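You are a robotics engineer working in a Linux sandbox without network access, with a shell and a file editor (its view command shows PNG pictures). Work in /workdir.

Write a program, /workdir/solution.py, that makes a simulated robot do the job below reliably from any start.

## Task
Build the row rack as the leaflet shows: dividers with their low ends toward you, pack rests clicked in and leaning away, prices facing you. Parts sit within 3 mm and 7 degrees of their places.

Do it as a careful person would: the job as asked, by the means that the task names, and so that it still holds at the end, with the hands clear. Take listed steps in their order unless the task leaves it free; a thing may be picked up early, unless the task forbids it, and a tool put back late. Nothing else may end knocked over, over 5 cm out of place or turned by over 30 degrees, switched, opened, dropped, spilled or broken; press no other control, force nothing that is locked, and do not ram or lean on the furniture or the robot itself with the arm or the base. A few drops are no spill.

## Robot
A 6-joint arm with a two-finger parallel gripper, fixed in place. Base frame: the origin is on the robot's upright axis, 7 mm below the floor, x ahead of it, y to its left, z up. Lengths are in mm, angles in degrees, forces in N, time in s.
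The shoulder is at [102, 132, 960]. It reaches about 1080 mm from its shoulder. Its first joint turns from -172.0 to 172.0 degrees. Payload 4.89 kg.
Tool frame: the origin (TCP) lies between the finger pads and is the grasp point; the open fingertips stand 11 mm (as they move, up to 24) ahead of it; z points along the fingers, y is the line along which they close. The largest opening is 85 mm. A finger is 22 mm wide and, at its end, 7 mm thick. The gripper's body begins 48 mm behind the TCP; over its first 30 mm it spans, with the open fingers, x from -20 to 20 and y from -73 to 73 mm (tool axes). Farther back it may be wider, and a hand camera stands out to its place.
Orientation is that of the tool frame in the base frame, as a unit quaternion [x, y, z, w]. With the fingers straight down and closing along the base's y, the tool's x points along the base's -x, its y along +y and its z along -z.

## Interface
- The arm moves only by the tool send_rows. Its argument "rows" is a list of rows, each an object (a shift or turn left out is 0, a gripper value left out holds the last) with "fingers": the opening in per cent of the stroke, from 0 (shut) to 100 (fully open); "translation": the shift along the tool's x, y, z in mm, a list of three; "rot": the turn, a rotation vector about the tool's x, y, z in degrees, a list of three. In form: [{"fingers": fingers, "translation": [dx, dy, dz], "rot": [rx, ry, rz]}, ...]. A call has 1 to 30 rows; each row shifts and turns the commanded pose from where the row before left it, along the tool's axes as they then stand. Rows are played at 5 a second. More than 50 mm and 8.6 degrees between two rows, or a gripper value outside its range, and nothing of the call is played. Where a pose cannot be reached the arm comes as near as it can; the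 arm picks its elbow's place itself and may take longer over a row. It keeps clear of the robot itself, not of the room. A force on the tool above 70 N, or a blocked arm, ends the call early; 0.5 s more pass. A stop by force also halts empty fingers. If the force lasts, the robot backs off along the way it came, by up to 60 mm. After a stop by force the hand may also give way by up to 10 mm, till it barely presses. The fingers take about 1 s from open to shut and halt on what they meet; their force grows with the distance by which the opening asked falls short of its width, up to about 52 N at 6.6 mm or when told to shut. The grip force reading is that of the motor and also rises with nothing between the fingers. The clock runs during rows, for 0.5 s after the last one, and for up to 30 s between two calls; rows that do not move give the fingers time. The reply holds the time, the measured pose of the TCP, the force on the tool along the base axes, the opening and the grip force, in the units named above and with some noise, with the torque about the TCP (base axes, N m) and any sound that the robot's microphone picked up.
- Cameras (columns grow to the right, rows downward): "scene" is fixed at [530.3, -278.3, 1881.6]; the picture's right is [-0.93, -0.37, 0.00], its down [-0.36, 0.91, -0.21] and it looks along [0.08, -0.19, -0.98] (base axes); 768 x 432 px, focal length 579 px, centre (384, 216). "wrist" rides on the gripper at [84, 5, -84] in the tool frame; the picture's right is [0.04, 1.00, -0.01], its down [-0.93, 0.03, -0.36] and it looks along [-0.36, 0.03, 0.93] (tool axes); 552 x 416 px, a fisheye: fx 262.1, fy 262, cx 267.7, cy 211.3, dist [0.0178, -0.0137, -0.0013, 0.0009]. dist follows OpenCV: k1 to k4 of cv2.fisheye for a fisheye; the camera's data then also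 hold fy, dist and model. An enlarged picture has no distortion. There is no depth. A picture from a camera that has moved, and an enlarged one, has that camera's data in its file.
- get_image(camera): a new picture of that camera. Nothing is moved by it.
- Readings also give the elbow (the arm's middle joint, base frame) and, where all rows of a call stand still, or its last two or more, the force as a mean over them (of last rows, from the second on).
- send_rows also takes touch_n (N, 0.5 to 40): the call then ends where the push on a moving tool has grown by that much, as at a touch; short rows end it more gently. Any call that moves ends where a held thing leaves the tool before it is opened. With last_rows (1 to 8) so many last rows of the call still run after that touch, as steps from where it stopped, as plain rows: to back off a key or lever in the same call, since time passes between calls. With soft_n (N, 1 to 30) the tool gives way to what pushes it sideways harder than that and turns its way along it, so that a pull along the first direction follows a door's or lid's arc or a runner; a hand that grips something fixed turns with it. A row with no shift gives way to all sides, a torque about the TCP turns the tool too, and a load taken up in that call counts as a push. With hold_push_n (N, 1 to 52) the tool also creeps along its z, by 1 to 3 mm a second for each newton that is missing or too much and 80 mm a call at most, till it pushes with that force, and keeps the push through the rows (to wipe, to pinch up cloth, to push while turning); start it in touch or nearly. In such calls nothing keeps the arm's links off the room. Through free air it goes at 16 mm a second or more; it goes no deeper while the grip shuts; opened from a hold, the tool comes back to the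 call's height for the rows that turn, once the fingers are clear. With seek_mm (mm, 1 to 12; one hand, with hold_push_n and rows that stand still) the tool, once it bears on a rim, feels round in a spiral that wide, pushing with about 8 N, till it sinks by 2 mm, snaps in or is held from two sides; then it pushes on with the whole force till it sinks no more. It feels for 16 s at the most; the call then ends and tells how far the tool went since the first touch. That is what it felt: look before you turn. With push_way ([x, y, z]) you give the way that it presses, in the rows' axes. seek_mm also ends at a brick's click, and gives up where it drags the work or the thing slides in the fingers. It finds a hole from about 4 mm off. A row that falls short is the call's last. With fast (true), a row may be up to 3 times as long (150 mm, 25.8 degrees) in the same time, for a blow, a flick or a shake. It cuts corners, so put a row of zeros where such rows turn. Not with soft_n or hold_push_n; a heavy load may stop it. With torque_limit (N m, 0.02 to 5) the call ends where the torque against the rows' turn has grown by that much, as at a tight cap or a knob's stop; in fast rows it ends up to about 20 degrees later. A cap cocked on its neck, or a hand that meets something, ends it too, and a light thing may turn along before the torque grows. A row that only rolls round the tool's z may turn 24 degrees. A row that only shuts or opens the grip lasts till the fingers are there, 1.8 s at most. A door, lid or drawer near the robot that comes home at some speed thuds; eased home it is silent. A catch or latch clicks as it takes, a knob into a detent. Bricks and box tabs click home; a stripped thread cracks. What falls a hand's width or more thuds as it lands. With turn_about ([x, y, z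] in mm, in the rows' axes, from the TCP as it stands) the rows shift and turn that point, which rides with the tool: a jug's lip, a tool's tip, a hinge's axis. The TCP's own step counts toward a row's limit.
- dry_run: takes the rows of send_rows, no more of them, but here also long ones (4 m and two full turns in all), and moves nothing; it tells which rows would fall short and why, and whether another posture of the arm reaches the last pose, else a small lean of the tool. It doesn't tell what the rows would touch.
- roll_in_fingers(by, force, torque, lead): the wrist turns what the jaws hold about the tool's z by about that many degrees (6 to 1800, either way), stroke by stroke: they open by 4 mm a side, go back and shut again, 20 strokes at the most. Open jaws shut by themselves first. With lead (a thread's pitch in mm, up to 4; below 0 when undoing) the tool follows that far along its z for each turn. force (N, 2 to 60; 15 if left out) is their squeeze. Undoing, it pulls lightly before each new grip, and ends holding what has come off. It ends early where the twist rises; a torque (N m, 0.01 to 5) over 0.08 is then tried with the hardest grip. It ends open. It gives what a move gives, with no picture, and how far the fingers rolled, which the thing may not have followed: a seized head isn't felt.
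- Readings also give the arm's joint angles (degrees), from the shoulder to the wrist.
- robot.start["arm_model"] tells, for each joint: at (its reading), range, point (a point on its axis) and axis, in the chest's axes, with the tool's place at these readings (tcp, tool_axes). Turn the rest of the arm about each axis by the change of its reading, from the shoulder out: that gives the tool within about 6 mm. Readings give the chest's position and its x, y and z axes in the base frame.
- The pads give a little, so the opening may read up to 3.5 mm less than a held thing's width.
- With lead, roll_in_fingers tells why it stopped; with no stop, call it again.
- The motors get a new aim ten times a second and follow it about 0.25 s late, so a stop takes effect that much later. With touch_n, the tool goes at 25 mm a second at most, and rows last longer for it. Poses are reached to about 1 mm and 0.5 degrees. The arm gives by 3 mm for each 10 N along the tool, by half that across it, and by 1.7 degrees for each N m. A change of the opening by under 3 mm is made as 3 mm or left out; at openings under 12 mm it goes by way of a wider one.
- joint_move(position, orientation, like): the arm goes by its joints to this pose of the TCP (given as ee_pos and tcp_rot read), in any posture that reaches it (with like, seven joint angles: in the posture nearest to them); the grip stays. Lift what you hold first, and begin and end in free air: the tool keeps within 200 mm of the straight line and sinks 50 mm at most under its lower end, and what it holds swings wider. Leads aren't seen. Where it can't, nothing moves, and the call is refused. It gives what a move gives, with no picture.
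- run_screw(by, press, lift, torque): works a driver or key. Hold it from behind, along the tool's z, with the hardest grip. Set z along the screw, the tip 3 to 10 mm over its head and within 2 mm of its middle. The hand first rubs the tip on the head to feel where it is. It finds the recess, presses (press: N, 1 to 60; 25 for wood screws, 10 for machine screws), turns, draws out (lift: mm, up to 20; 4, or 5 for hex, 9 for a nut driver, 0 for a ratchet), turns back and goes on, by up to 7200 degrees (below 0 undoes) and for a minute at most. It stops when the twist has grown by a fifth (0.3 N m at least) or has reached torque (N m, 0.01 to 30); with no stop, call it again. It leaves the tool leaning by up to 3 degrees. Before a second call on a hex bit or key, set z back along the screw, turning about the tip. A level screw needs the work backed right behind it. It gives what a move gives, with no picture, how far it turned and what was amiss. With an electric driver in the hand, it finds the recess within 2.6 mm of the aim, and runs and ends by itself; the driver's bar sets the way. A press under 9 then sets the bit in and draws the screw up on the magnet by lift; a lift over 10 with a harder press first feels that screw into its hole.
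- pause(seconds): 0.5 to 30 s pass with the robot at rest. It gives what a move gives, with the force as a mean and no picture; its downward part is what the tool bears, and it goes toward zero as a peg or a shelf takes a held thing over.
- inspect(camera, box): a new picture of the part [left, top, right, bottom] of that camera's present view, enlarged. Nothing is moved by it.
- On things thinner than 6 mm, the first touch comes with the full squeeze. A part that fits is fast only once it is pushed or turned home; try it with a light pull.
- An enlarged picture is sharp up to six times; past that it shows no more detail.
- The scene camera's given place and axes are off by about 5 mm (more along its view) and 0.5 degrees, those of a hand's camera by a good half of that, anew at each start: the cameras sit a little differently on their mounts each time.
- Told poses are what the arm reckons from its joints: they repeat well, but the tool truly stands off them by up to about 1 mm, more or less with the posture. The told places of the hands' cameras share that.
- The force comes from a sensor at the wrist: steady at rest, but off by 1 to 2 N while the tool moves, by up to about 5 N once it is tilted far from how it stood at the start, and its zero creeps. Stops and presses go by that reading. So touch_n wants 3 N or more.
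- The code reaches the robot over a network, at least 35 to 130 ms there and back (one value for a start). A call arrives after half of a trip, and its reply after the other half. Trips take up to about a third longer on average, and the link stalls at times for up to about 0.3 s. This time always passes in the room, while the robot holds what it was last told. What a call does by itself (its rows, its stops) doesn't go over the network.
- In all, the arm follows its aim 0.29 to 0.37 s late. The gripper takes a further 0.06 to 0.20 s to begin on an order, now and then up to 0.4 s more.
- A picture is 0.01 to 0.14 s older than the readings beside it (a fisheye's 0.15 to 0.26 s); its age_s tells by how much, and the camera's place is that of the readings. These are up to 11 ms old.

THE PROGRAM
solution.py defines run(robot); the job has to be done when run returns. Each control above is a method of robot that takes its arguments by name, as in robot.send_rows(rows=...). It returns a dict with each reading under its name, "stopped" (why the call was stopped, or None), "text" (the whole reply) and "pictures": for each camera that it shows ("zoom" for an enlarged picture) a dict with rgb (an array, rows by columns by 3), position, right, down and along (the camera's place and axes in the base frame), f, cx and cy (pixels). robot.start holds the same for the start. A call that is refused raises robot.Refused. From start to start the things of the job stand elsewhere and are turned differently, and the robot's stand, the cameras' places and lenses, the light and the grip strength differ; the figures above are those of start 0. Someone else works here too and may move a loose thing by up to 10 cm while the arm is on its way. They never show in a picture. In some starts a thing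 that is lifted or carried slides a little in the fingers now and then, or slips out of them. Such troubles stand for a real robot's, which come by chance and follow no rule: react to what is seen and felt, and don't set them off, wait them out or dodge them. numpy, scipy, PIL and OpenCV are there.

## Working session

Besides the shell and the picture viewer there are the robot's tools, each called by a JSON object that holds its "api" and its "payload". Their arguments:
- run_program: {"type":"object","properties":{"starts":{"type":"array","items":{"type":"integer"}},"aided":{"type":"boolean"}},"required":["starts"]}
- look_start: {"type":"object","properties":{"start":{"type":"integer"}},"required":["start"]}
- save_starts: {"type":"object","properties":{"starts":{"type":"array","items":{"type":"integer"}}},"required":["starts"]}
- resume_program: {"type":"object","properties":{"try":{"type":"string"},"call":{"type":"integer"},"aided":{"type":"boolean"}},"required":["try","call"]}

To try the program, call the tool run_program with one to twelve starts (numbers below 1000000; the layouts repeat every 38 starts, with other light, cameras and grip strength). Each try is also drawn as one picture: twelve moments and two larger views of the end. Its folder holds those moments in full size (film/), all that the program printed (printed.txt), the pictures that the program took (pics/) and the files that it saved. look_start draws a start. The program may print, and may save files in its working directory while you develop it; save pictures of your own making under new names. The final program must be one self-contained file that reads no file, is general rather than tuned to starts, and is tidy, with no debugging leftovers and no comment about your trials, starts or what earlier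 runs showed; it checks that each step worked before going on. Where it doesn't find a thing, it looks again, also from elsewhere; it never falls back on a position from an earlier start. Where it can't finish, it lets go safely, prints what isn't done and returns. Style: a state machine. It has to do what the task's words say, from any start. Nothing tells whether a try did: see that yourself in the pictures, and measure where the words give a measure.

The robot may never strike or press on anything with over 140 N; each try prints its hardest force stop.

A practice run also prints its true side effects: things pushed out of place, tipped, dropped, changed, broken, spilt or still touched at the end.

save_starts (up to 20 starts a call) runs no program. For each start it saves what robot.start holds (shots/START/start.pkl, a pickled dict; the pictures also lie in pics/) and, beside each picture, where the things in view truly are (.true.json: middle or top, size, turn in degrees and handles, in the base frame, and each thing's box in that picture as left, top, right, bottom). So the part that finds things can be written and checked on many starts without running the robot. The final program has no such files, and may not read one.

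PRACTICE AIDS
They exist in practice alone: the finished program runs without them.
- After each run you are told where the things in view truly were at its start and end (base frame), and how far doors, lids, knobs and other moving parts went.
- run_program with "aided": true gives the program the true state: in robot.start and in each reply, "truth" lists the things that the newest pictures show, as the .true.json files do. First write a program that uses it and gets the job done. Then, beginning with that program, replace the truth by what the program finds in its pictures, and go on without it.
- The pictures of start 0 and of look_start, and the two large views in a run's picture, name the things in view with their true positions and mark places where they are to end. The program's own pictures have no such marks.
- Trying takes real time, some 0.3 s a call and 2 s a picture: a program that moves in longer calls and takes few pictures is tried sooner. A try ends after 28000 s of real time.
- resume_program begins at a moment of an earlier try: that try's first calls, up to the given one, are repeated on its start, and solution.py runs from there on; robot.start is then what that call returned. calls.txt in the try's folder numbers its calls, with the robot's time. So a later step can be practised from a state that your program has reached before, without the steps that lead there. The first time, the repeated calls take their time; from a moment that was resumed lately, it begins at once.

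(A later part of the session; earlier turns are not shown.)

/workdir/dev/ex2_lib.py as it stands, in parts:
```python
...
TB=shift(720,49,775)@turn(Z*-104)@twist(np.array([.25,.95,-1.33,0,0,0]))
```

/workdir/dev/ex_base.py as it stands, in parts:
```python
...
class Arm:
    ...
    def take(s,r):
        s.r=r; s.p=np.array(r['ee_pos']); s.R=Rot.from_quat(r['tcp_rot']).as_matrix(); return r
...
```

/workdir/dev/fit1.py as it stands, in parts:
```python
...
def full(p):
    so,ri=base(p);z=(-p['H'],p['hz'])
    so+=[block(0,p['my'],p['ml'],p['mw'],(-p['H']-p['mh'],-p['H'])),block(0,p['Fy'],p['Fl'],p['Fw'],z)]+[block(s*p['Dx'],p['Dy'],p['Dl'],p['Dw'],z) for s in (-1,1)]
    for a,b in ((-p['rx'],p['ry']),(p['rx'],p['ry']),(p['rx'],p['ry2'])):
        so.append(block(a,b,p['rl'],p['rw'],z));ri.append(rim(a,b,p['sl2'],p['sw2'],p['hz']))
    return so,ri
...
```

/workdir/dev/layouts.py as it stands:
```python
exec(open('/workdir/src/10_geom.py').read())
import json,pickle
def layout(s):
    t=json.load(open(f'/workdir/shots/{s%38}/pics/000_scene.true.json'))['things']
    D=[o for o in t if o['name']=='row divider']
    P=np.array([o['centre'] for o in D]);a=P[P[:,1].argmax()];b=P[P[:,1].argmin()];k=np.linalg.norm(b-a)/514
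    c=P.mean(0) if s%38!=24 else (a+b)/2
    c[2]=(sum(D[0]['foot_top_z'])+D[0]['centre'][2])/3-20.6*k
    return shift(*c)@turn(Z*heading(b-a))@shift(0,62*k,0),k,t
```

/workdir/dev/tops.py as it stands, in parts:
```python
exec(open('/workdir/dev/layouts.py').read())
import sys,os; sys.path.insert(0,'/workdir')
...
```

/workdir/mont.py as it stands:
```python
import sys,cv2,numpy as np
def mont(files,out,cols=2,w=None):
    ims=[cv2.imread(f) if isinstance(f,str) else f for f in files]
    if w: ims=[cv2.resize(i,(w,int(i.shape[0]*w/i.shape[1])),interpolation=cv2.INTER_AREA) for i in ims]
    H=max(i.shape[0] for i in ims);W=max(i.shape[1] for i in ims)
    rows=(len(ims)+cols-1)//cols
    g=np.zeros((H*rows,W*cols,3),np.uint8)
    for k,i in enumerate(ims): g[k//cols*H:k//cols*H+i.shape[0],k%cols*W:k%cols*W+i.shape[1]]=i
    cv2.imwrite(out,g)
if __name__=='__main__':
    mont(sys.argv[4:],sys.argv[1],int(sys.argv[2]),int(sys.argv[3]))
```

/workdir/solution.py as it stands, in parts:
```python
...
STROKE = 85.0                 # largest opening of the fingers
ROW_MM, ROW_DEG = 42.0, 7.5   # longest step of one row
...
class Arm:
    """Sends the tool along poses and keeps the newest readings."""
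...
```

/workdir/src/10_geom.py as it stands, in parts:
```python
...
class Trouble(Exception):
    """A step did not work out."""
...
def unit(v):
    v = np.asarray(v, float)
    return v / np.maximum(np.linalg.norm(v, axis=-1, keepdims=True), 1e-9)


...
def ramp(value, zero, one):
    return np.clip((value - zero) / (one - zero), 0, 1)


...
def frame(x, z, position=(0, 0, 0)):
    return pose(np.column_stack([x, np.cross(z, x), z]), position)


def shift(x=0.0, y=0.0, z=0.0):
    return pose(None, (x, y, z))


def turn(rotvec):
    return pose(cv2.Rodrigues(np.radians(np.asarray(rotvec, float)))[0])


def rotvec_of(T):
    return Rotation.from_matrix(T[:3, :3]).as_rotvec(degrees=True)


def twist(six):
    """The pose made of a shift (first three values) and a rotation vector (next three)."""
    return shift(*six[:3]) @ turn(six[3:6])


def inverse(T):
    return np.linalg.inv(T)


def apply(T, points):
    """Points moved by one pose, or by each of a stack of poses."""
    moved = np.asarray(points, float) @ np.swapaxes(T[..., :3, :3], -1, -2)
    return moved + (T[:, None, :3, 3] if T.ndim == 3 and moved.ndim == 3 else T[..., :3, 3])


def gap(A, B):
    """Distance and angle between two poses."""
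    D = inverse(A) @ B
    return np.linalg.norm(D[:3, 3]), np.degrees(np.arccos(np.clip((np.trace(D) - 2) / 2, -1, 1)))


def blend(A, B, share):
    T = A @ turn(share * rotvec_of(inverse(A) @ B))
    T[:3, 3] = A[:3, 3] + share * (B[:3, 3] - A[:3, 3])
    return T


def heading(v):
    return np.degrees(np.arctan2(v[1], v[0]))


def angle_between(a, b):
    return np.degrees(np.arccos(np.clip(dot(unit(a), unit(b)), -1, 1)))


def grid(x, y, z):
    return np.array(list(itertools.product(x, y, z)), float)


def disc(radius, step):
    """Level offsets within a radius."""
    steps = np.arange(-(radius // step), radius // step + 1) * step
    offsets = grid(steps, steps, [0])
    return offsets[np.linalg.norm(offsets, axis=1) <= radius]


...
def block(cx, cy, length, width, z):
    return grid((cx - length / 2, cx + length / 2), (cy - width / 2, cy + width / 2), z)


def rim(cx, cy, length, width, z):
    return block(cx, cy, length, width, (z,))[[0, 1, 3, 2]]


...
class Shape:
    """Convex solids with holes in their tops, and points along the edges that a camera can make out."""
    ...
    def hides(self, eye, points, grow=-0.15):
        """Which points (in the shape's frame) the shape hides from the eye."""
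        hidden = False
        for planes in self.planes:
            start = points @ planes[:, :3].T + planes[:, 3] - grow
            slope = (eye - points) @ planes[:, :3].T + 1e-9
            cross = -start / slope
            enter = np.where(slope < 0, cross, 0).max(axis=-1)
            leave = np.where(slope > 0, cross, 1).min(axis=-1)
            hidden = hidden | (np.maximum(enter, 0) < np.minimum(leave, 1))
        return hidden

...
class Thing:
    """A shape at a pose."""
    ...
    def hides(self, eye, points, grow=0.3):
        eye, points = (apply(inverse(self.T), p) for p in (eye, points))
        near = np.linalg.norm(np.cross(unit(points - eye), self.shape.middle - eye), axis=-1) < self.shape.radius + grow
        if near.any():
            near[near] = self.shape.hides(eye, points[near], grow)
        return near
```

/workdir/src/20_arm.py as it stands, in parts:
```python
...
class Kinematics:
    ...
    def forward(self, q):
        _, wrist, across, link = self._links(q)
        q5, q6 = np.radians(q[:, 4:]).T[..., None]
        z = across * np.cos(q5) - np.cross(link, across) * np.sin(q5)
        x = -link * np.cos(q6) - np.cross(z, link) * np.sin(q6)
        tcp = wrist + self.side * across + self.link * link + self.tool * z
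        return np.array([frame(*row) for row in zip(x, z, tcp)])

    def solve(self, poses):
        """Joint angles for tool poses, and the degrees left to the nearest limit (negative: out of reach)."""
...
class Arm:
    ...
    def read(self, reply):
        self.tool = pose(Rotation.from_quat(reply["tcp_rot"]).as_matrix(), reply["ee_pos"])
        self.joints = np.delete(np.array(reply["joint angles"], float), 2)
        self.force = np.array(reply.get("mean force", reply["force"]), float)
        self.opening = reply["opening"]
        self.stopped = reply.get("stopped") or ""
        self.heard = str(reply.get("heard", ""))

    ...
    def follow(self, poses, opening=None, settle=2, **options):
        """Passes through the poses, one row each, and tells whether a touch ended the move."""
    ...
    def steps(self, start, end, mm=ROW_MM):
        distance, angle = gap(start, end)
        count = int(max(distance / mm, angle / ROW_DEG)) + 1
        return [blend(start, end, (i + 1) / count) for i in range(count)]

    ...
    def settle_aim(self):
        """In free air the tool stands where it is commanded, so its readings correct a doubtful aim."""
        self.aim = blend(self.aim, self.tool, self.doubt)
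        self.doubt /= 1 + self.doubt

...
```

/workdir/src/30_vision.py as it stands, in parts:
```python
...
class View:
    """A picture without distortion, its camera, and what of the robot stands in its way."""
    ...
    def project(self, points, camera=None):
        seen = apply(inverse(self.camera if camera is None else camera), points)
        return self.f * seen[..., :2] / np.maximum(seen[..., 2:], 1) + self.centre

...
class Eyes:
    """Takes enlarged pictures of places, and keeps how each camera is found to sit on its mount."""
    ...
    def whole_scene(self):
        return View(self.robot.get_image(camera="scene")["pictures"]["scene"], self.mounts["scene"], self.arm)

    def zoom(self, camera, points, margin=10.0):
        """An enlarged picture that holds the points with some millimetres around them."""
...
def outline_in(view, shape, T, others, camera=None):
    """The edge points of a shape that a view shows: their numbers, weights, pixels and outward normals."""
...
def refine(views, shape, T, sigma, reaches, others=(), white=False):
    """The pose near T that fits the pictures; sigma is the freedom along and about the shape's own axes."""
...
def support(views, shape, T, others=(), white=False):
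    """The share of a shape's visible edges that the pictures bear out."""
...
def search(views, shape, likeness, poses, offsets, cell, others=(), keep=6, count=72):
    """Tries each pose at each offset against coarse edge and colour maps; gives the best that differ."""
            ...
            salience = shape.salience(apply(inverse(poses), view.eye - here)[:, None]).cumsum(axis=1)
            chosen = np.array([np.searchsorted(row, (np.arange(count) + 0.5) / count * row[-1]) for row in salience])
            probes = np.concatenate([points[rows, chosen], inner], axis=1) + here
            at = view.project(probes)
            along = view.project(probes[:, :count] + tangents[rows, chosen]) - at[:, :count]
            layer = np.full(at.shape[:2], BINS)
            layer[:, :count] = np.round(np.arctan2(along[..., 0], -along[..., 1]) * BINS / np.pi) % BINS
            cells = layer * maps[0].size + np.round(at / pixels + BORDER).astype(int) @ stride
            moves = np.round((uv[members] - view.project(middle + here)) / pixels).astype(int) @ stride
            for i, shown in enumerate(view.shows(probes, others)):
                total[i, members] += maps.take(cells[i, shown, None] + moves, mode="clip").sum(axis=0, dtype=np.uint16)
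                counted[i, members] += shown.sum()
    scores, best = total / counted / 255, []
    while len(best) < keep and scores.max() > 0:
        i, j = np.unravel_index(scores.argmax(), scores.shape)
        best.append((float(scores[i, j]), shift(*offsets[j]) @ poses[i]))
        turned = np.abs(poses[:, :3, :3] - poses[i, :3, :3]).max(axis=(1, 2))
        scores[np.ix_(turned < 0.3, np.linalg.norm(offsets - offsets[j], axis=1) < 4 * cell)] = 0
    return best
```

```bash
cd /workdir && cat > src/40_kit.py <<'EOF'


# --------------------------------------------------------------------------- the kit
# Sizes at scale 1. The base's and the board's frames lie at the middle of the base's top as the kit is laid out:
# x to the right, y away from the builder. A part's frame lies at the middle of its foot, with z up when it is fitted.

PITCH = 101.15
SLOT_DEPTH = 9.8
MAT_TOP, TABLE_TOP, HOLDER_TOP, HOLDER_FLOOR = -16.2, -24.7, -4.0, -13.8
DIVIDER_SLOTS = [((i - 1.5) * PITCH, 3.25) for i in range(4)]
FENCE_SLOTS = [((i - 1) * PITCH, -51.75) for i in range(3)]
SOCKETS = [((i - 1) * PITCH, 18.5) for i in range(3)]
REST_HOLDERS = [(233.2, -154.5), (233.2, 58.4), (-233.2, 58.4)]
DIVIDER_HOLDERS = [(side * (233.5 + step), -62.3) for side in (-1, 1) for step in (-23.7, 23.7)]
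FENCE_HOLDERS = [((i - 1) * 118.3, -143.3) for i in range(3)]
LEAFLET_FOOT, LEAFLET_SLOPE, LEAFLET_SIZE = 135.0, 54.0, (410.0, 320.0)


def base_shape(scale):
    holes = [(DIVIDER_SLOTS, 4.4, 95.7), (FENCE_SLOTS, 88.6, 4.4), (SOCKETS, 19.4, 13.5)]
    return Shape([block(0, 0, 324.4, 126.2, (MAT_TOP, 0))],
                 [rim(*at, length, width, 0) for places, length, width in holes for at in places], 3.0, scale)


def board_shape(scale):
    high = (MAT_TOP, HOLDER_TOP)
    solids = [block(0, -34.1, 591.5, 294, (TABLE_TOP, MAT_TOP)), block(*FENCE_HOLDERS[1], 344, 21.1, high)]
    solids += [block(side * 233.5, -62.3, 76.3, 114.7, high) for side in (-1, 1)]
    solids += [block(*at, 43, 34, high) for at in REST_HOLDERS]
    return Shape(solids, [rim(*at, 19.6, 13.8, HOLDER_TOP) for at in REST_HOLDERS], 4.0, scale)


def brightness(rgb):
    return ramp(rgb.min(axis=-1), 60, 170)


def anything(rgb):
    return np.full(rgb.shape[:-1], UNSEEN)
EOF
cat > src/50_world.py <<'EOF'


# --------------------------------------------------------------------------- what stands where

MARGINS = (0.0, 1.5, 3.0, 6.0, 9.0, 15.0)   # sideways clearances that are told apart
BODY_LEVEL = 3                              # the hand's body always keeps at least this one of them
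BACK_WALL = 320.0                           # nothing goes farther back than the leaflet's top
HEADROOM, HEADROOM_FROM = 570.0, -60.0      # the arm stays this low over the back of the table


class Terrain:
    """The heights of all that stands on the table, mapped in the board's frame."""
    CELL, LOW, HIGH = 1.5, np.array([-720.0, -600.0]), np.array([840.0, 420.0])

    def __init__(self, board, table, things):
        self.into = inverse(board)
        heights = np.full(self.cells(self.HIGH) + 1, table, np.float32)
        heights[:, self.cells(np.array([0, BACK_WALL]))[1]:] = 2000
        for thing in things:
            for solid in thing.shape.solids:
                self.add(heights, apply(self.into @ thing.T, solid))
        self.levels = [cv2.dilate(heights, cv2.getStructuringElement(cv2.MORPH_ELLIPSE, (size, size)))
                       for size in (2 * int(margin / self.CELL) + 1 for margin in MARGINS)]
        reach = np.hypot(*np.mgrid[-5:6, -5:6]) * 8 * self.CELL
        self.for_links = ndimage.grey_dilation(self.levels[-1][::8, ::8], footprint=reach < LINK_RADIUS,
                                               structure=np.sqrt(np.maximum(LINK_RADIUS ** 2 - reach ** 2, 0)))

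    def cells(self, points):
        return ((np.clip(points[..., :2], self.LOW, self.HIGH) - self.LOW) / self.CELL + 0.5).astype(int)

    def add(self, heights, corners):
        cells = self.cells(corners)
        low, high = cells.min(axis=0), cells.max(axis=0) + 1
        covered = np.zeros(high - low, np.uint8)
        cv2.fillConvexPoly(covered, cv2.convexHull((cells - low)[:, ::-1].astype(np.int32)), 1)
        inside = np.argwhere(covered) + low
        planes = ConvexHull(corners).equations
        planes = planes[planes[:, 2] > 0.15]
        top = (-((inside * self.CELL + self.LOW) @ planes[:, :2].T + planes[:, 3]) / planes[:, 2]).min(axis=1)
        heights[tuple(inside.T)] = np.maximum(heights[tuple(inside.T)], top)

    def above(self, points, level=0):
        """How high points are over the heights within one of the margins."""
        points = apply(self.into, points)
        cells = self.cells(points)
        return points[..., 2] - self.levels[level][cells[..., 0], cells[..., 1]]

    def clears_links(self, spheres):
        spheres = apply(self.into, spheres)
        cells = self.cells(spheres) // 8
        low_enough = (spheres[..., 2] + LINK_RADIUS < HEADROOM) | (spheres[..., 1] + LINK_RADIUS < HEADROOM_FROM)
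        return np.all(low_enough & (spheres[..., 2] > self.for_links[cells[..., 0], cells[..., 1]] + 5), axis=-1)

    def room(self, poses, hand):
        """The widest margin that the hand keeps at each pose; negative where it would hit something."""
        room, alive = np.full(len(poses), -1.0), np.arange(len(poses))
        for level, margin in enumerate(MARGINS):
            alive = alive[self.above(apply(poses[alive], hand.finger_points), level).min(axis=1) > 0]
            if level == 0 or level > BODY_LEVEL:
                alive = alive[self.above(apply(poses[alive], hand.body_points), max(level, BODY_LEVEL)).min(axis=1) > 2]
            room[alive] = margin
        return room


class World:
    """All that is known of the table."""

    def __init__(self, base, scale):
        self.scale = scale
        self.base = Thing(base_shape(scale), base)
        self.board = Thing(board_shape(scale), shift(*base[:3, 3]) @ turn(Z * heading(base[:3, 0])))
        self.leaflet = Thing(Shape([block(0, 0, 800, 1, (0, LEAFLET_SIZE[1]))], scale=scale, spacing=20),
                             self.on_board(0, LEAFLET_FOOT, TABLE_TOP) @ turn(X * (LEAFLET_SLOPE - 90)))
        self.parts, self.clutter = [], []

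    def on_board(self, x, y, z):
        return self.board.T @ shift(*self.scale * np.array([x, y, z]))

    def on_base(self, x, y, z):
        return self.base.T @ shift(*self.scale * np.array([x, y, z]))

    def things(self, but=None):
        return [t for t in (self.board, self.base, self.leaflet, *self.parts) if t is not but and t.T is not None]

    def terrain(self, but=None):
        return Terrain(self.board.T, TABLE_TOP * self.scale, self.things(but) + self.clutter)


# --------------------------------------------------------------------------- getting about

LIFTS = (0, 25, 50, 80, 120, 170)


class Mover:
    """Takes the hand, and what it holds, clear of everything to a pose or to a place to look from."""

    def __init__(self, arm, eyes):
        self.arm, self.eyes, self.kinematics = arm, eyes, arm.kinematics
        self.world = None
        self.load = None   # the held part, with its pose in the tool frame

    def swing(self, start, end):
        """Poses, a row apart, by which the joints turn evenly from one pose to another; None if out of reach."""
        q, spare = self.kinematics.solve(np.array([start, end]))
        if spare.min() < -1:
            return None
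        poses = self.kinematics.forward(np.linspace(*q, 13))
        longest = np.max([np.divide(gap(a, b), (ROW_MM, ROW_DEG)) for a, b in zip(poses, poses[1:])])
        return self.kinematics.forward(np.linspace(*q, int(12 * longest) + 2))

    def airy(self, poses, hand, terrain, height=10.0):
        """At which poses the arm, the hand and its load are well clear of everything."""
        points = [hand.finger_points, hand.body_points]
        if self.load:
            points.append(apply(self.load.T, self.load.shape.points))
        q, spare = self.kinematics.solve(poses)
        clear = terrain.above(apply(poses, np.vstack(points)), len(MARGINS) - 1).min(axis=1) > height
        return clear & (spare > -1) & terrain.clears_links(self.kinematics.spheres(q))

    def route(self, start, goal, hand, terrain):
        for first, last in sorted(itertools.product(LIFTS, LIFTS), key=sum):
            up, over = shift(z=first) @ start, shift(z=last) @ goal
            if self.airy(np.array([up, over]), hand, terrain).all():
                path = self.swing(up, over)
                between = [blend(a, b, 0.5) for a, b in zip(path, path[1:])]
                if self.airy(np.array([*path, *between]), hand, terrain).all():
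                    rise = self.arm.steps(start, up, 25) + [up] if first else []
                    sink = [over] + self.arm.steps(over, goal, 25) if last else []
                    return [*rise, *path[1:], *sink]
        return None

    def travel(self, goals, opening=None):
        """Goes to the first of the goals to which there is a way."""
        hand = self.arm.hand(*sorted((self.arm.opening, opening or self.arm.opening)))
        terrain = self.world.terrain()
        for goal in goals:
            path = self.route(self.arm.aim, goal, hand, terrain)
            if path:
                self.arm.follow(path, opening, settle=3)
                self.arm.settle_aim()
                return
        raise Trouble("there is no clear way for the arm")

    def park(self):
        """Draws the arm back to where it leaves the scene camera the freest view of the table."""
        camera, origin = self.eyes.scene_camera, self.kinematics.origin
        if self.world:
            height, watched = self.world.board.T[2, 3] + 190, apply(self.world.board.T, disc(1, 0.25) * (450, 300, 0))
        else:
            height = self.arm.aim[2, 3]
            watched = camera[:3, 3] + camera[:3, 2] * (height - 300 - camera[2, 3]) / camera[2, 2] + disc(300, 75)
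        ahead = heading(watched.mean(axis=0) - origin)
        poses = np.array([shift(*origin[:2], height) @ turn(Z * (ahead + aside)) @ frame(-X, -Z, X * radius)
                          for aside in range(-30, 61, 10) for radius in (340, 400)])
        q, spare = self.kinematics.solve(poses)
        links = self.kinematics.spheres(q)[:, :, None] - camera[:3, 3]
        freedom = np.minimum(angle_between(links, watched - camera[:3, 3]), 10).mean(axis=(1, 2))
        order = np.argsort(1e-4 * np.abs(q - self.arm.joints).max(axis=1) - freedom * (spare > 0))
        if self.world:
            self.travel(poses[order[:8]])
        else:
            self.arm.follow(list(self.swing(self.arm.aim, poses[order[0]])[1:]))

    def look_at(self, target, distance, earlier=(), like=None, facing=None, but=None):
        """Brings the wrist camera before a point: from a new side, near the tool pose like, or off an edge-on face."""
        board, camera = self.world.board.T, self.arm.camera
        poses = []
        for yaw, lean, aside in itertools.product(range(0, 360, 15), (0, 18, 36), (-0.4, 0, 0.4)):
            T = board @ turn(Z * yaw) @ frame(X, -Z) @ turn(-Y * lean)
            poses.append(shift(*target - apply(T @ camera, distance * unit((aside, -0.25, 1)))) @ T)
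        poses = np.array(poses)
        poses = poses[self.airy(poses, self.arm.hand(STROKE), self.world.terrain(), 15.0)]
        q, spare = self.kinematics.solve(poses)
        eyes = (poses @ camera)[:, :3, 3]
        wish = self.kinematics.solve((self.arm.aim if like is None else like)[None])[0]
        cost = np.abs(q - wish).max(axis=1) + 0.2 * np.abs(q - wish).sum(axis=1) + 60 * ramp(spare, 8, 0)
        for view in earlier:
            cost += 400 * ramp(angle_between(eyes - target, view.eye - target), 40, 0)
        if facing is not None:
            cost += 600 * ramp(np.abs(unit(eyes - target) @ facing), 0.33, 0)
        probes = target + grid((-15, 15), (-15, 15), (0, 10))
        for thing in self.world.things(but):
            if thing in self.world.parts and np.linalg.norm(thing.middle - target) < 150:
                cost += [150 * thing.hides(eye, probes).mean() for eye in eyes]
        self.travel(poses[np.argsort(cost)[:6]], STROKE)
EOF
cat > src/60_survey.py <<'EOF'


# --------------------------------------------------------------------------- the base, the board and the cameras

LEVEL = (6, 6, 0.3, 0.05, 0.05, 2)                 # freedom of a thing that lies flat at a known height
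WRIST_PLAY, SCENE_PLAY = (3, 3, 3, 0.4, 0.4, 0.4), (5, 5, 10, 0.5, 0.5, 0.5)


def onto_level(view, uv, height):
    rays = view.rays(uv)
    return view.eye + rays * ((height - view.eye[2]) / rays[..., 2:])


def spot_base(view, builder):
    """The pose of the base, a white oblong with slots, in a scene picture, as if its scale were 1; or None."""
    shape = base_shape(1.0)
    length, width = np.ptp(shape.corners, axis=0)[:2]
    grey = cv2.morphologyEx(view.rgb.min(axis=2), cv2.MORPH_CLOSE, np.ones((5, 5)))
    guesses = []
    for level in range(70, 250, 15):
        for contour in cv2.findContours(np.uint8(grey > level), cv2.RETR_LIST, cv2.CHAIN_APPROX_SIMPLE)[0]:
            if not 2000 < cv2.contourArea(contour) < 40000:
                continue
            flat = np.float32(onto_level(view, contour[:, 0], view.eye[2] - 1000) - view.eye)[:, :2]
            centre, sides, angle = cv2.minAreaRect(flat)
            oblong = abs(min(sides) / max(sides) * length / width - 1) < 0.15
            if oblong and cv2.contourArea(flat) > 0.85 * sides[0] * sides[1]:
                T = shift(*view.eye + np.array([*centre, -1000]) * length / max(sides))
                T = T @ turn(Z * (angle if sides[0] > sides[1] else angle + 90))
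                guesses.append(T if T[:3, 1] @ (T[:3, 3] - builder) > 0 else T @ turn(Z * 180))
    fits = [refine([view], shape, T, (30, 30, 30, 0.1, 0.1, 3), (6, 4, 3, 2), white=True) for T in guesses]
    scores = [support([view], shape, T, white=True) for T in fits]
    return fits[np.argmax(scores)] if fits and max(scores) > 0.45 else None


def calibrate(eyes, views, base, scale):
    """Fits the base's pose and scale together with the way both cameras sit."""
    shape = base_shape(scale)
    wrist, scene = eyes.mounts["wrist"], eyes.mounts["scene"]

    def model(x):
        cameras = [view.told @ twist(view.mount + (x[7:13] if view.mount is wrist else x[13:])) for view in views]
        return base @ twist(x) @ np.diag([*[1 + x[6] / 100] * 3, 1]), cameras

    sigma = (5, 5, 5, 0.5, 0.5, 2, 3, *WRIST_PLAY, *SCENE_PLAY)
    x = fit(views, shape, model, sigma, (8, 6, 4, 3, 2, 1.5, 1, 0.7), white=True)
    wrist += x[7:13]
    scene += x[13:]
    return base @ twist(x), scale * (1 + x[6] / 100)


def survey(mover, eyes):
    """Finds the base and the board, and calibrates the cameras on the base."""
    scene = eyes.whole_scene()
    base = spot_base(scene, mover.kinematics.origin)
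    if base is None:
        raise Trouble("the base is not to be seen")
    shape = base_shape(1.0)
    views = [eyes.zoom("scene", apply(base, shape.corners))]
    base = refine(views, shape, base, (30, 30, 30, 0.1, 0.1, 3), (4, 2, 1), white=True)
    mover.world, scale = World(base, 1.0), None
    for yaw, lean, distance in ((0, 18, 320), (80, 0, 280), (-10, 36, 260), (-90, 18, 280)):
        like = base @ turn(Z * yaw) @ frame(-Y, -Z) @ turn(-Y * lean) @ shift(z=85 - distance)
        mover.look_at(base[:3, 3], distance, like=like)
        views.append(eyes.zoom("wrist", apply(base, shape.corners), 15 if scale else 45))
        if not scale:
            # A larger base farther off looks the same to the scene camera: the wrist camera tells them apart.
            sized = [shift(*scene.eye) @ np.diag([k, k, k, 1]) @ shift(*-scene.eye) @ base
                     for k in np.arange(0.9, 1.1, 0.005)]
            base = search(views[-1:], shape, brightness, sized, disc(30, 2.5), 2.5, count=180)[0][1]
            scale = np.linalg.norm(base[:3, 0])
            base[:3, :3] /= scale
        base, scale = calibrate(eyes, views, base, scale)
        mover.world = World(base, scale)
    world = mover.world
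    if min(support([view], world.base.shape, base, white=True) for view in views) < 0.45:
        raise Trouble("the pictures of the base do not agree")
    world.board.T = refine(views, world.board.shape, world.board.T, LEVEL, (8, 6, 4, 2, 1), [world.base])
    return world
EOF
cat > dev/lib.py <<'EOF'
import pickle,json,os,sys,glob,time
sys.path.insert(0,'/workdir')
for _f in sorted(glob.glob('/workdir/src/*.py')): exec(compile(open(_f).read(),_f,'exec'))
exec(open('/workdir/dev/layouts.py').read().split('\n',1)[1])
from mont import mont
np.set_printoptions(suppress=True,precision=2,linewidth=170)
class FakeRobot:
    def __init__(s,st): s.start=st
def start_of(s): return pickle.load(open(f'/workdir/shots/{s}/start.pkl','rb'))
def draw(view,things,others=(),gain=.8,text=''):
    im=np.ascontiguousarray((255*(view.rgb[:,:,::-1]/255)**gain).astype('u1'))
    for k,t in enumerate(things):
        if t.T is None: continue
        for p in outline_in(view,t.shape,t.T,[o for o in others if o is not t])[2]:
            cv2.circle(im,tuple((p*16).round().astype(int)),14,[(0,0,255),(0,255,0),(255,0,255),(255,255,0)][k%4],-1,cv2.LINE_AA,4)
    cv2.putText(im,text,(3,18),0,.65,(0,0,0),4);cv2.putText(im,text,(3,18),0,.65,(0,255,255),1)
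    return im
EOF
cat > dev/t_base.py <<'EOF'
exec(open('/workdir/dev/lib.py').read())
for s in list(range(38))+list(range(38000,38038)):
    if s%38==24: continue
    st=start_of(s);arm=Arm(FakeRobot(st));v=View(st['pictures']['scene'],np.zeros(6),arm);TB,k,_=layout(s)
    t=time.time();T=spot_base(v,arm.kinematics.origin)
    if T is None: print(s,'NONE');continue
    p=v.eye+(T[:3,3]-v.eye)*k
    print(s,apply(inverse(TB),p).round(),rotvec_of(inverse(TB)@T).round(1),'%.2f'%support([v],base_shape(1),T,white=True),'%.1fs'%(time.time()-t))
EOF
python dev/t_base.py | paste - - | column -t -s$'\t'
```

```text
bash: column: command not found
Traceback (most recent call last):
  File "/workdir/dev/t_base.py", line 5, in <module>
    t=time.time();T=spot_base(v,arm.kinematics.origin)
                    ~~~~~~~~~^^^^^^^^^^^^^^^^^^^^^^^^^
  File "/workdir/src/60_survey.py", line 25, in spot_base
    centre, sides, angle = cv2.minAreaRect(flat)
                           ~~~~~~~~~~~~~~~^^^^^^
cv2.error: OpenCV(4.12.0) /io/opencv/modules/imgproc/src/convhull.cpp:143: error: (-215:Assertion failed) total >= 0 && (depth == CV_32F || depth == CV_32S) in function 'convexHull'
```

```bash
cd /workdir && sed -i 's/flat = np.float32(onto_level(view, contour\[:, 0\], view.eye\[2\] - 1000) - view.eye)\[:, :2\]/flat = np.float32((onto_level(view, contour[:, 0], view.eye[2] - 1000) - view.eye)[:, :2])/' src/60_survey.py && python dev/t_base.py | paste - - 
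```

```text
0 [-0. -1. -3.] [ 0.   0.  -0.1] 0.84 0.2s	1 [-3. 10. -1.] [ 0.   0.  -0.1] 0.88 0.1s
2 [-2. 10.  9.] [ 0.  -0.   0.4] 0.85 0.2s	3 [3. 4. 3.] [ 0.  -0.   0.2] 0.84 0.2s
4 [-6.  9. -4.] [ 0.  -0.  -0.1] 0.87 0.2s	5 [ 2. -1. -0.] [ 0.   0.  -0.5] 0.84 0.1s
6 [ 4. -4. -0.] [-0.  -0.  -0.2] 0.84 0.2s	7 [-5. -3.  5.] [ 0.   0.  -0.5] 0.88 0.1s
8 [ 4. 12.  6.] [ 0.  -0.   0.6] 0.84 0.2s	9 [-12.   1.   1.] [0.  0.  0.1] 0.84 0.1s
10 [-11.  -1.  -0.] [-0.   0.  -0.3] 0.84 0.2s	11 NONE
12 [11.  5. -3.] [ 0.  -0.   0.2] 0.84 0.2s	13 [-2.  6. -9.] [ 0.  -0.  -0.6] 0.89 0.1s
14 [ -8. -10.  -5.] [-0.   0.  -0.1] 0.78 0.2s	15 NONE
16 [ 7.  2. -2.] [ 0.  -0.  -0.5] 0.90 0.2s	17 [-20.  -9.   3.] [-0.2 -0.3 -0.7] 0.73 0.1s
18 [-13.  -6. -12.] [-0. -0. -0.] 0.84 0.2s	19 [-7. -3. -2.] [-0.   0.  -0.5] 0.87 0.2s
20 [-4.  4. -9.] [ 0.  -0.   0.3] 0.88 0.2s	21 [ 4.  0. -7.] [ 0.   0.  -0.4] 0.87 0.2s
22 [ 4.  4. -2.] [ 0. -0.  0.] 0.86 0.2s	23 NONE
25 [-5. -7.  0.] [0.  0.  0.1] 0.89 0.2s	26 [-3.  2. -6.] [ 0.   0.  -0.1] 0.93 0.2s
27 [-2.  2. -4.] [ 0.  0. -0.] 0.90 0.2s	28 [-17.  -9.   0.] [-0.   0.   0.3] 0.84 0.1s
29 NONE	30 [-11.  -0.  -1.] [-0.  0. -0.] 0.84 0.2s
31 [  2.   4. -14.] [ 0.  -0.   0.3] 0.84 0.2s	32 [2. 3. 9.] [0.  0.  0.2] 0.85 0.2s
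33 [ 1.  1. -8.] [-0. -0. -0.] 0.84 0.2s	34 [-19.  -1.  -6.] [-0.  0.  0.] 0.84 0.2s
35 [0. 1. 6.] [ 0.  -0.   0.2] 0.92 0.1s	36 [ 2. -6. -3.] [-0.  -0.   0.1] 0.84 0.2s
37 [-9.  1. -1.] [-0.   0.  -0.2] 0.84 0.2s	38000 [-0.  1. -2.] [0.  0.  0.3] 0.84 0.2s
38001 [-4.  2.  4.] [-0.  -0.   0.5] 0.83 0.2s	38002 [ 9. -7.  5.] [ 0. -0. -0.] 0.92 0.2s
38003 [ 5. -2. -1.] [-0.  -0.1  0.4] 0.81 0.2s	38004 [ 3. 15. -4.] [ 0.  -0.  -0.1] 0.90 0.2s
38005 [ -2.  -2. -12.] [0.  0.  0.2] 0.84 0.2s	38006 [12.  8. -6.] [ 0.  -0.  -0.5] 0.86 0.2s
38007 [ 3. -3. -4.] [ 0.  -0.1  0.1] 0.89 0.2s	38008 [ 4. -1. -1.] [ 0.  -0.  -0.2] 0.89 0.2s
38009 [-25.  11.  12.] [ 0.  0. -0.] 0.85 0.1s	38010 [ 2. -3. -4.] [-0.  -0.  -0.3] 0.84 0.2s
38011 NONE	38012 [ 1.  6. -4.] [ 0.  -0.   0.3] 0.84 0.2s
38013 NONE	38014 [ 7. 10. -2.] [ 0.   0.  -0.2] 0.89 0.2s
38015 [ -4. -10.  -4.] [-0.  -0.   0.3] 0.81 0.1s	38016 [2. 4. 0.] [ 0.   0.  -0.2] 0.84 0.2s
38017 [-2. -2.  3.] [ 0.  -0.  -0.2] 0.79 0.1s	38018 [-8.  8. -7.] [ 0. -0. -0.] 0.87 0.2s
38019 [-3.  3. -3.] [-0.   0.   0.1] 0.86 0.2s	38020 [-9.  2. -5.] [0.  0.  0.1] 0.87 0.2s
38021 [ 6.  1. -0.] [ 0.  -0.  -0.2] 0.82 0.2s	38022 [-3.  5.  2.] [0.  0.  0.2] 0.84 0.2s
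38023 [ 9. -2. -5.] [ 0.  -0.   0.4] 0.82 0.2s	38025 [  1. -17.  -5.] [-0.1  0.   0. ] 0.82 0.2s
38026 [  5.  -4. -10.] [ 0.  -0.   0.2] 0.91 0.2s	38027 [ 2. -1.  7.] [-0.  -0.   0.3] 0.84 0.1s
38028 [  0. -10.  -4.] [-0.  -0.  -0.1] 0.92 0.2s	38029 [2. 5. 6.] [ 0. -0.  0.] 0.88 0.2s
38030 [11.  5. -4.] [ 0.  -0.   0.5] 0.85 0.2s	38031 [8. 4. 3.] [-0.  -0.   0.5] 0.87 0.3s
38032 [ 9.  0. -1.] [ 0.  -0.   0.1] 0.92 0.2s	38033 [-4. -5.  7.] [0.  0.  0.4] 0.84 0.2s
38034 [1. 6. 1.] [ 0.  -0.   0.2] 0.81 0.2s	38035 [7. 0. 1.] [ 0.  0. -0.] 0.82 0.2s
38036 [ -4. -10.  -7.] [-0.  -0.  -0.3] 0.90 0.2s	38037 NONE
```

```bash
cd /workdir && python - <<'EOF'
s=open('src/60_survey.py').read()
s=s.replace("""np.ones((5, 5)))
    guesses""","""np.ones((5, 5)))
    grey = cv2.morphologyEx(grey, cv2.MORPH_OPEN, cv2.getStructuringElement(cv2.MORPH_ELLIPSE, (15, 15)))
    guesses""").replace("disc(30, 2.5)","disc(40, 2.5)")
open('src/60_survey.py','w').write(s)
EOF
python dev/t_base.py | grep NONE
cat > dev/hook.py <<'EOF'


import pickle,time
np.set_printoptions(suppress=True,precision=2,linewidth=170)
LOG=[];TAG=['']
_vi=View.__init__
def _logged(self,picture,mount,arm):
    _vi(self,picture,mount,arm);self.index=len(LOG)
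    p=dict(picture);p['rgb']=cv2.imencode('.png',np.asarray(picture['rgb']))[1]
    LOG.append(dict(tag=TAG[0],picture=p,tool=arm.tool,opening=arm.opening,joints=arm.joints))
View.__init__=_logged
EOF
cat > dev/collect.py <<'EOF'
def run(robot):
    arm=Arm(robot);eyes=Eyes(robot,arm);mover=Mover(arm,eyes);t0=time.time();out={}
    try:
        mover.park();TAG[0]='survey'
        w=survey(mover,eyes)
        print('scale %.4f'%w.scale,'base',w.base.T[:3,3],rotvec_of(w.base.T),'board',(inverse(w.base.T)@w.board.T)[:3,3],rotvec_of(inverse(w.base.T)@w.board.T),eyes.mounts,'%.0f s'%(time.time()-t0))
        out=dict(base=w.base.T,board=w.board.T,scale=w.scale,mounts=eyes.mounts)
        mover.park();TAG[0]='whole';eyes.whole_scene();TAG[0]='tile'
        for x in (-230,300):
            for y in (-250,60): eyes.zoom('scene',apply(w.board.T,block(x,y,530,310,[-20])))
        truth=[]
        TAG[0]='over'
        for x,y in ((-280,30),(0,-40),(300,60),(300,-150)):
            mover.look_at(w.on_board(x,y,-10)[:3,3],300);eyes.zoom('wrist',apply(w.board.T,block(x,y,300,300,[-10])))
        TAG[0]='board'
        if len(BOARD):
          for x,y in ((233,-130),(233,30),(-233,20),(-170,-130)):
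            p=w.on_board(x,y,-5)[:3,3]
            for yaw,lean in ((0,18),(90,36),(-90,18)):
                mover.look_at(p,230,like=shift(*p-w.base.T[:3,3])@w.base.T@turn(Z*yaw)@frame(-Y,-Z)@turn(-Y*lean)@shift(z=-140));eyes.zoom('wrist',p,80)
    finally:
        out['log']=LOG;pickle.dump(out,open('log.pkl','wb'))
EOF
(cat src/*.py dev/hook.py dev/collect.py; echo "BOARD=[1]") > solution.py
```

```text
15 NONE
23 NONE
29 NONE
38013 NONE
38028 NONE
38037 NONE
```

{"api": "run_program", "payload": {"starts": [42,26], "aided": true}}

```text
start 42: the program crashed; ended at 17 s after 11 calls; force stops 0; side effects: none; picture: runs/019_start42/film.png
truly, at the start (base frame, mm): row divider middle [722.0, 314.0, 796.0], turned 166.0 degrees; row divider middle [711.0, 268.0, 796.0], turned 166.0 degrees; row divider middle [609.0, -139.0, 796.0], turned 166.0 degrees; row divider middle [598.0, -185.0, 796.0], turned 166.0 degrees; price fence middle [581.0, 84.0, 782.0], turned 76.0 degrees; price fence middle [552.0, -32.0, 782.0], turned 76.0 degrees; price fence middle [610.0, 199.0, 782.0], turned 76.0 degrees; pack rest middle [815.0, 351.0, 761.0], turned -156.0 degrees; pack rest middle [675.0, -209.0, 764.0], turned 158.0 degrees; pack rest middle [514.0, -234.0, 756.0], turned -95.0 degrees; row rack parts board middle [688.0, 57.0, 761.0], turned -104.0 degrees; row rack base middle [720.0, 49.0, 766.0], turned -104.0 degrees; row rack leaflet middle [948.0, -10.0, 883.0], turned -105.0 degrees
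truly, at the end (base frame, mm): row divider middle [722.0, 314.0, 796.0], turned 166.0 degrees; row divider middle [711.0, 268.0, 796.0], turned 166.0 degrees; row divider middle [609.0, -139.0, 796.0], turned 166.0 degrees; row divider middle [598.0, -185.0, 796.0], turned 166.0 degrees; price fence middle [581.0, 84.0, 782.0], turned 76.0 degrees; price fence middle [552.0, -32.0, 782.0], turned 76.0 degrees; price fence middle [610.0, 199.0, 782.0], turned 76.0 degrees; pack rest middle [815.0, 351.0, 761.0], turned -156.0 degrees; pack rest middle [675.0, -209.0, 764.0], turned 158.0 degrees; pack rest middle [514.0, -234.0, 756.0], turned -95.0 degrees; row rack base middle [720.0, 49.0, 766.0], turned -104.0 degrees; row rack parts board middle [688.0, 57.0, 761.0], turned -104.0 degrees; row rack leaflet middle [948.0, -10.0, 883.0], turned -105.0 degrees
Traceback (most recent call last):
  File "solution.py", line 940, in run
    w=survey(mover,eyes)
  File "solution.py", line 922, in survey
    raise Trouble("the pictures of the base do not agree")
<run_path>.Trouble: the pictures of the base do not agree

start 26: the program crashed; ended at 21 s after 11 calls; force stops 0; side effects: none; picture: runs/019_start26/film.png
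truly, at the start (base frame, mm): row divider middle [838.0, -198.0, 793.0], turned 143.0 degrees; row divider middle [810.0, -236.0, 793.0], turned 143.0 degrees; row divider middle [560.0, -572.0, 793.0], turned 143.0 degrees; row divider middle [531.0, -610.0, 793.0], turned 143.0 degrees; price fence middle [620.0, -356.0, 779.0], turned 53.0 degrees; price fence middle [534.0, -448.0, 776.0], turned 52.0 degrees; price fence middle [704.0, -267.0, 776.0], turned 51.0 degrees; pack rest middle [1016.0, -266.0, 758.0], turned 85.0 degrees; pack rest middle [639.0, -712.0, 761.0], turned 65.0 degrees; pack rest middle [384.0, -568.0, 753.0], turned 43.0 degrees
truly, at the end (base frame, mm): row divider middle [838.0, -198.0, 793.0], turned 143.0 degrees; row divider middle [810.0, -236.0, 793.0], turned 143.0 degrees; row divider middle [560.0, -572.0, 793.0], turned 143.0 degrees; row divider middle [531.0, -610.0, 793.0], turned 143.0 degrees; price fence middle [620.0, -356.0, 779.0], turned 53.0 degrees; price fence middle [534.0, -448.0, 776.0], turned 52.0 degrees; price fence middle [704.0, -267.0, 776.0], turned 51.0 degrees; pack rest middle [1016.0, -266.0, 758.0], turned 85.0 degrees; pack rest middle [639.0, -712.0, 761.0], turned 65.0 degrees; pack rest middle [384.0, -568.0, 753.0], turned 43.0 degrees; row rack base middle [734.0, -441.0, 763.0], turned -127.0 degrees; row rack parts board middle [708.0, -421.0, 758.0], turned -127.0 degrees; row rack leaflet middle [931.0, -585.0, 873.0], turned -127.0 degrees
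Traceback (most recent call last):
  File "solution.py", line 940, in run
    w=survey(mover,eyes)
  File "solution.py", line 922, in survey
    raise Trouble("the pictures of the base do not agree")
<run_path>.Trouble: the pictures of the base do not agree
```

```bash
cd /workdir && cat >> dev/lib.py <<'EOF'
def load(run,fresh=False):
    d=glob.glob(f'/workdir/runs/{run}*')[0];s=int(d.split('start')[1]);L=pickle.load(open(d+'/log.pkl','rb'))
    st=L.get('start') or start_of(s);arm=Arm(FakeRobot(st));eyes=Eyes(arm.robot,arm)
    if not fresh and 'mounts' in L:
        for k in eyes.mounts: eyes.mounts[k][:]=L['mounts'][k]
    def view(i):
        e=L['log'][i];p=dict(e['picture']);p['rgb']=cv2.imdecode(p['rgb'],1)
        arm.tool,arm.opening,arm.joints=e['tool'],e['opening'],e['joints'];arm.aim=arm.tool
        v=View(p,eyes.mounts['scene' if p['rgb'].shape[1]==768 else 'wrist'],arm);v.tag=e['tag'];v.index=i;return v
    L['view']=view;L['tagged']=lambda *t:[view(i) for i,e in enumerate(L['log']) if e['tag'] in t];L['eyes']=eyes;L['arm']=arm;L['s']=s
    return L
EOF
cat > dev/t_survey.py <<'EOF'
exec(open('/workdir/dev/lib.py').read())
ims=[]
for r in sys.argv[1:]:
    L=load(r,True);V=L['tagged']('survey');it=iter(V);eyes=L['eyes'];m=Mover(L['arm'],eyes)
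    eyes.zoom=eyes.whole_scene=lambda *a,**k:next(it);m.look_at=lambda *a,**k:None
    try: survey(m,eyes)
    except Trouble as e: print(e)
    w=m.world;TB,k,_=layout(L['s'])
    print(r,'k %.3f %.4f'%(k,w.scale),apply(inverse(TB),w.base.T[:3,3]),rotvec_of(inverse(TB)@w.base.T),eyes.mounts['wrist'],eyes.mounts['scene'],np.array([support([v],w.base.shape,w.base.T,white=True) for v in V]))
    ims+=[draw(v,[w.base,w.board],[w.base],1) for v in V[1:]]
mont(ims[:10],'/tmp/a.png',5,400)
EOF
python dev/t_survey.py 019_start42 019_start26
```

```text
the pictures of the base do not agree
019_start42 k 1.000 0.9589 [ 94.56 -93.41  84.27] [-2.1  -1.28 -1.45] [0. 0. 0. 0. 0. 0.] [-0.88  8.38  5.87  0.58  0.45 -0.87] [0.33 0.22 0.   0.   0.   0.  ]
the pictures of the base do not agree
019_start26 k 1.000 0.9044 [ 15.38 -60.32 101.23] [0.06 0.17 0.02] [0. 0. 0. 0. 0. 0.] [-1.51 -0.38 -0.02  0.07 -0.07 -0.04] [0.08 0.09 0.   0.   0.   0.  ]
```

View /tmp/a.png

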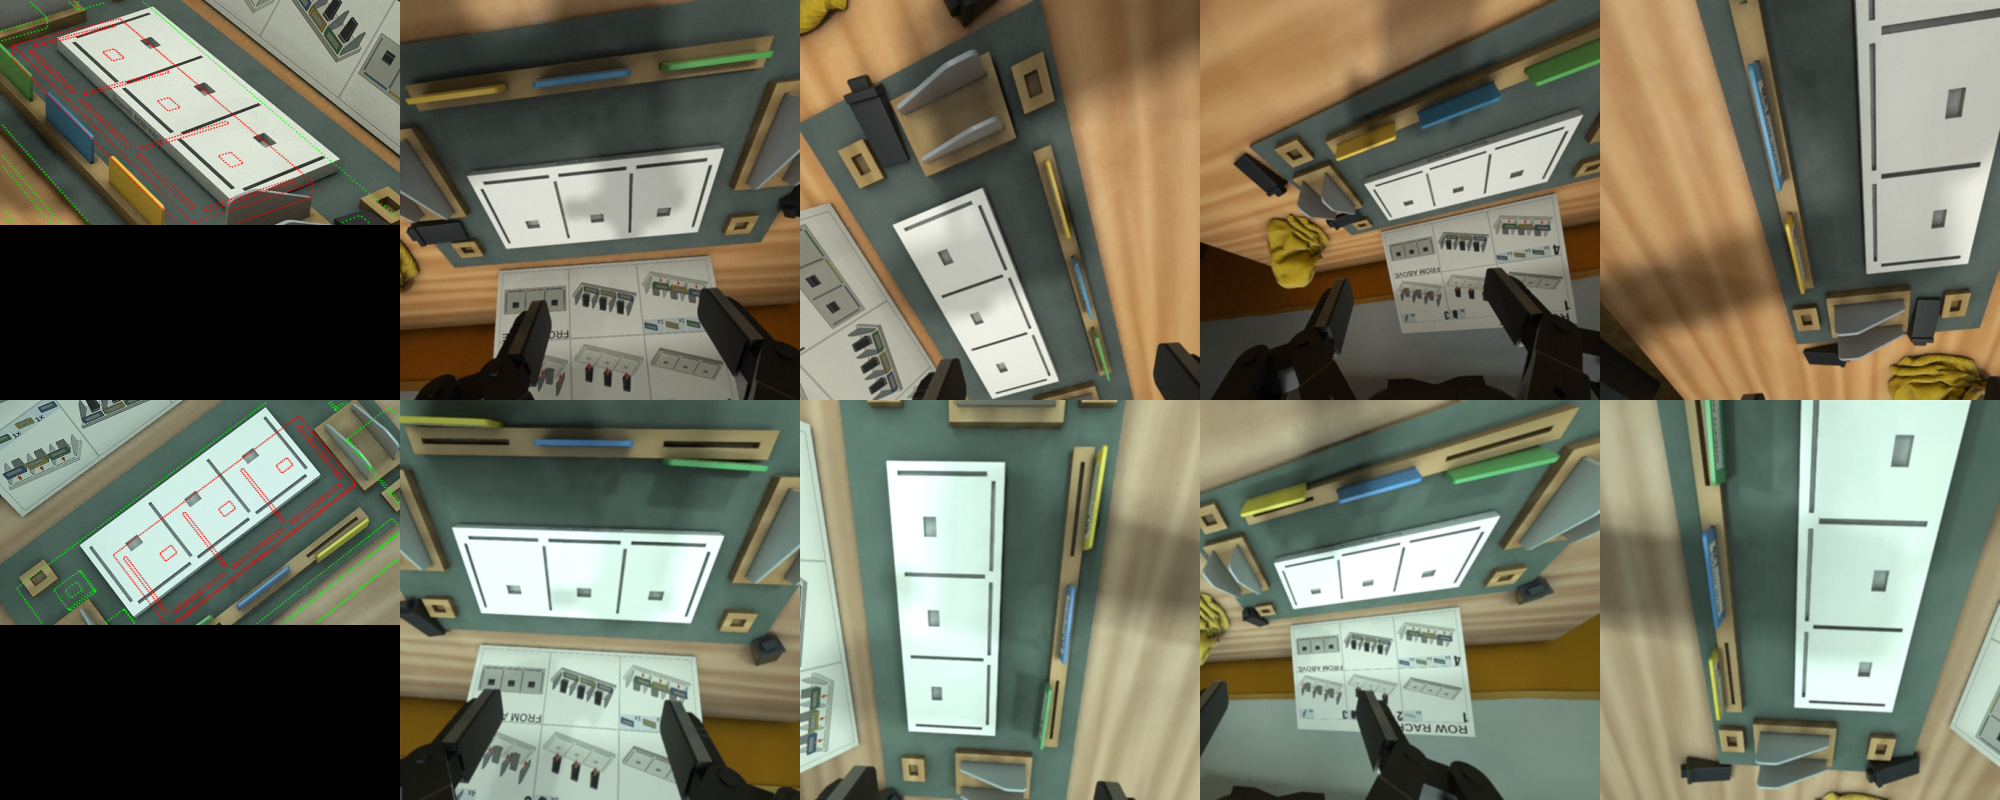

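```bash
cd /workdir && python - <<'EOF'
def rep(f,a,b):
    s=open(f).read();assert a in s,a;open(f,'w').write(s.replace(a,b))
rep('src/10_geom.py',"hidden = hidden | (np.maximum(enter, 0) < np.minimum(leave, 1))","hidden = hidden | ((enter < leave) & (leave < 1))")
rep('src/10_geom.py',"enter = np.where(slope < 0, cross, 0).max(axis=-1)","enter = np.where(slope < 0, cross, 0).max(axis=-1, initial=0)")
rep('src/30_vision.py',"""            moves = np.round((uv[members] - view.project(middle + here)) / pixels).astype(int) @ stride
""","""            moves = view.project(middles[:, None] + offsets[members]) - view.project(middles[:, None] + here)
            moves = np.round(moves / pixels).astype(int) @ stride
""")
rep('src/30_vision.py',"""                total[i, members] += maps.take(cells[i, shown, None] + moves, mode="clip").sum(axis=0, dtype=np.uint16)""","""                total[i, members] += maps.take(cells[i, shown, None] + moves[i], mode="clip").sum(0, np.uint16)""")
EOF
cat > dev/rep.py <<'EOF'
def rep(f,a,b):
    import glob
    f=glob.glob(f'/workdir/src/{f}*')[0] if f[0].isdigit() else f
    s=open(f).read();assert s.count(a)==1,(s.count(a),a);open(f,'w').write(s.replace(a,b))
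EOF
python dev/t_survey.py 019_start42 019_start26
```

```text
019_start42 k 1.000 0.9994 [ 0.13  0.3  -0.23] [ 0.09  0.07 -0.27] [-2.42  1.82 -0.54  0.12 -0.03 -0.01] [-6.43 -2.21 -8.88 -0.19 -0.07 -0.03] [0.89 0.77 0.99 0.85 0.93 0.93]
019_start26 k 1.000 0.9965 [ 0.49 -0.89 -0.92] [ 0.07  0.11 -0.22] [-0.04 -0.83 -6.09 -0.03 -0.43  0.31] [ 9.09  6.83 -1.13  0.39 -0.24  0.2 ] [0.93 0.98 0.97 0.99 0.96 0.99]
```

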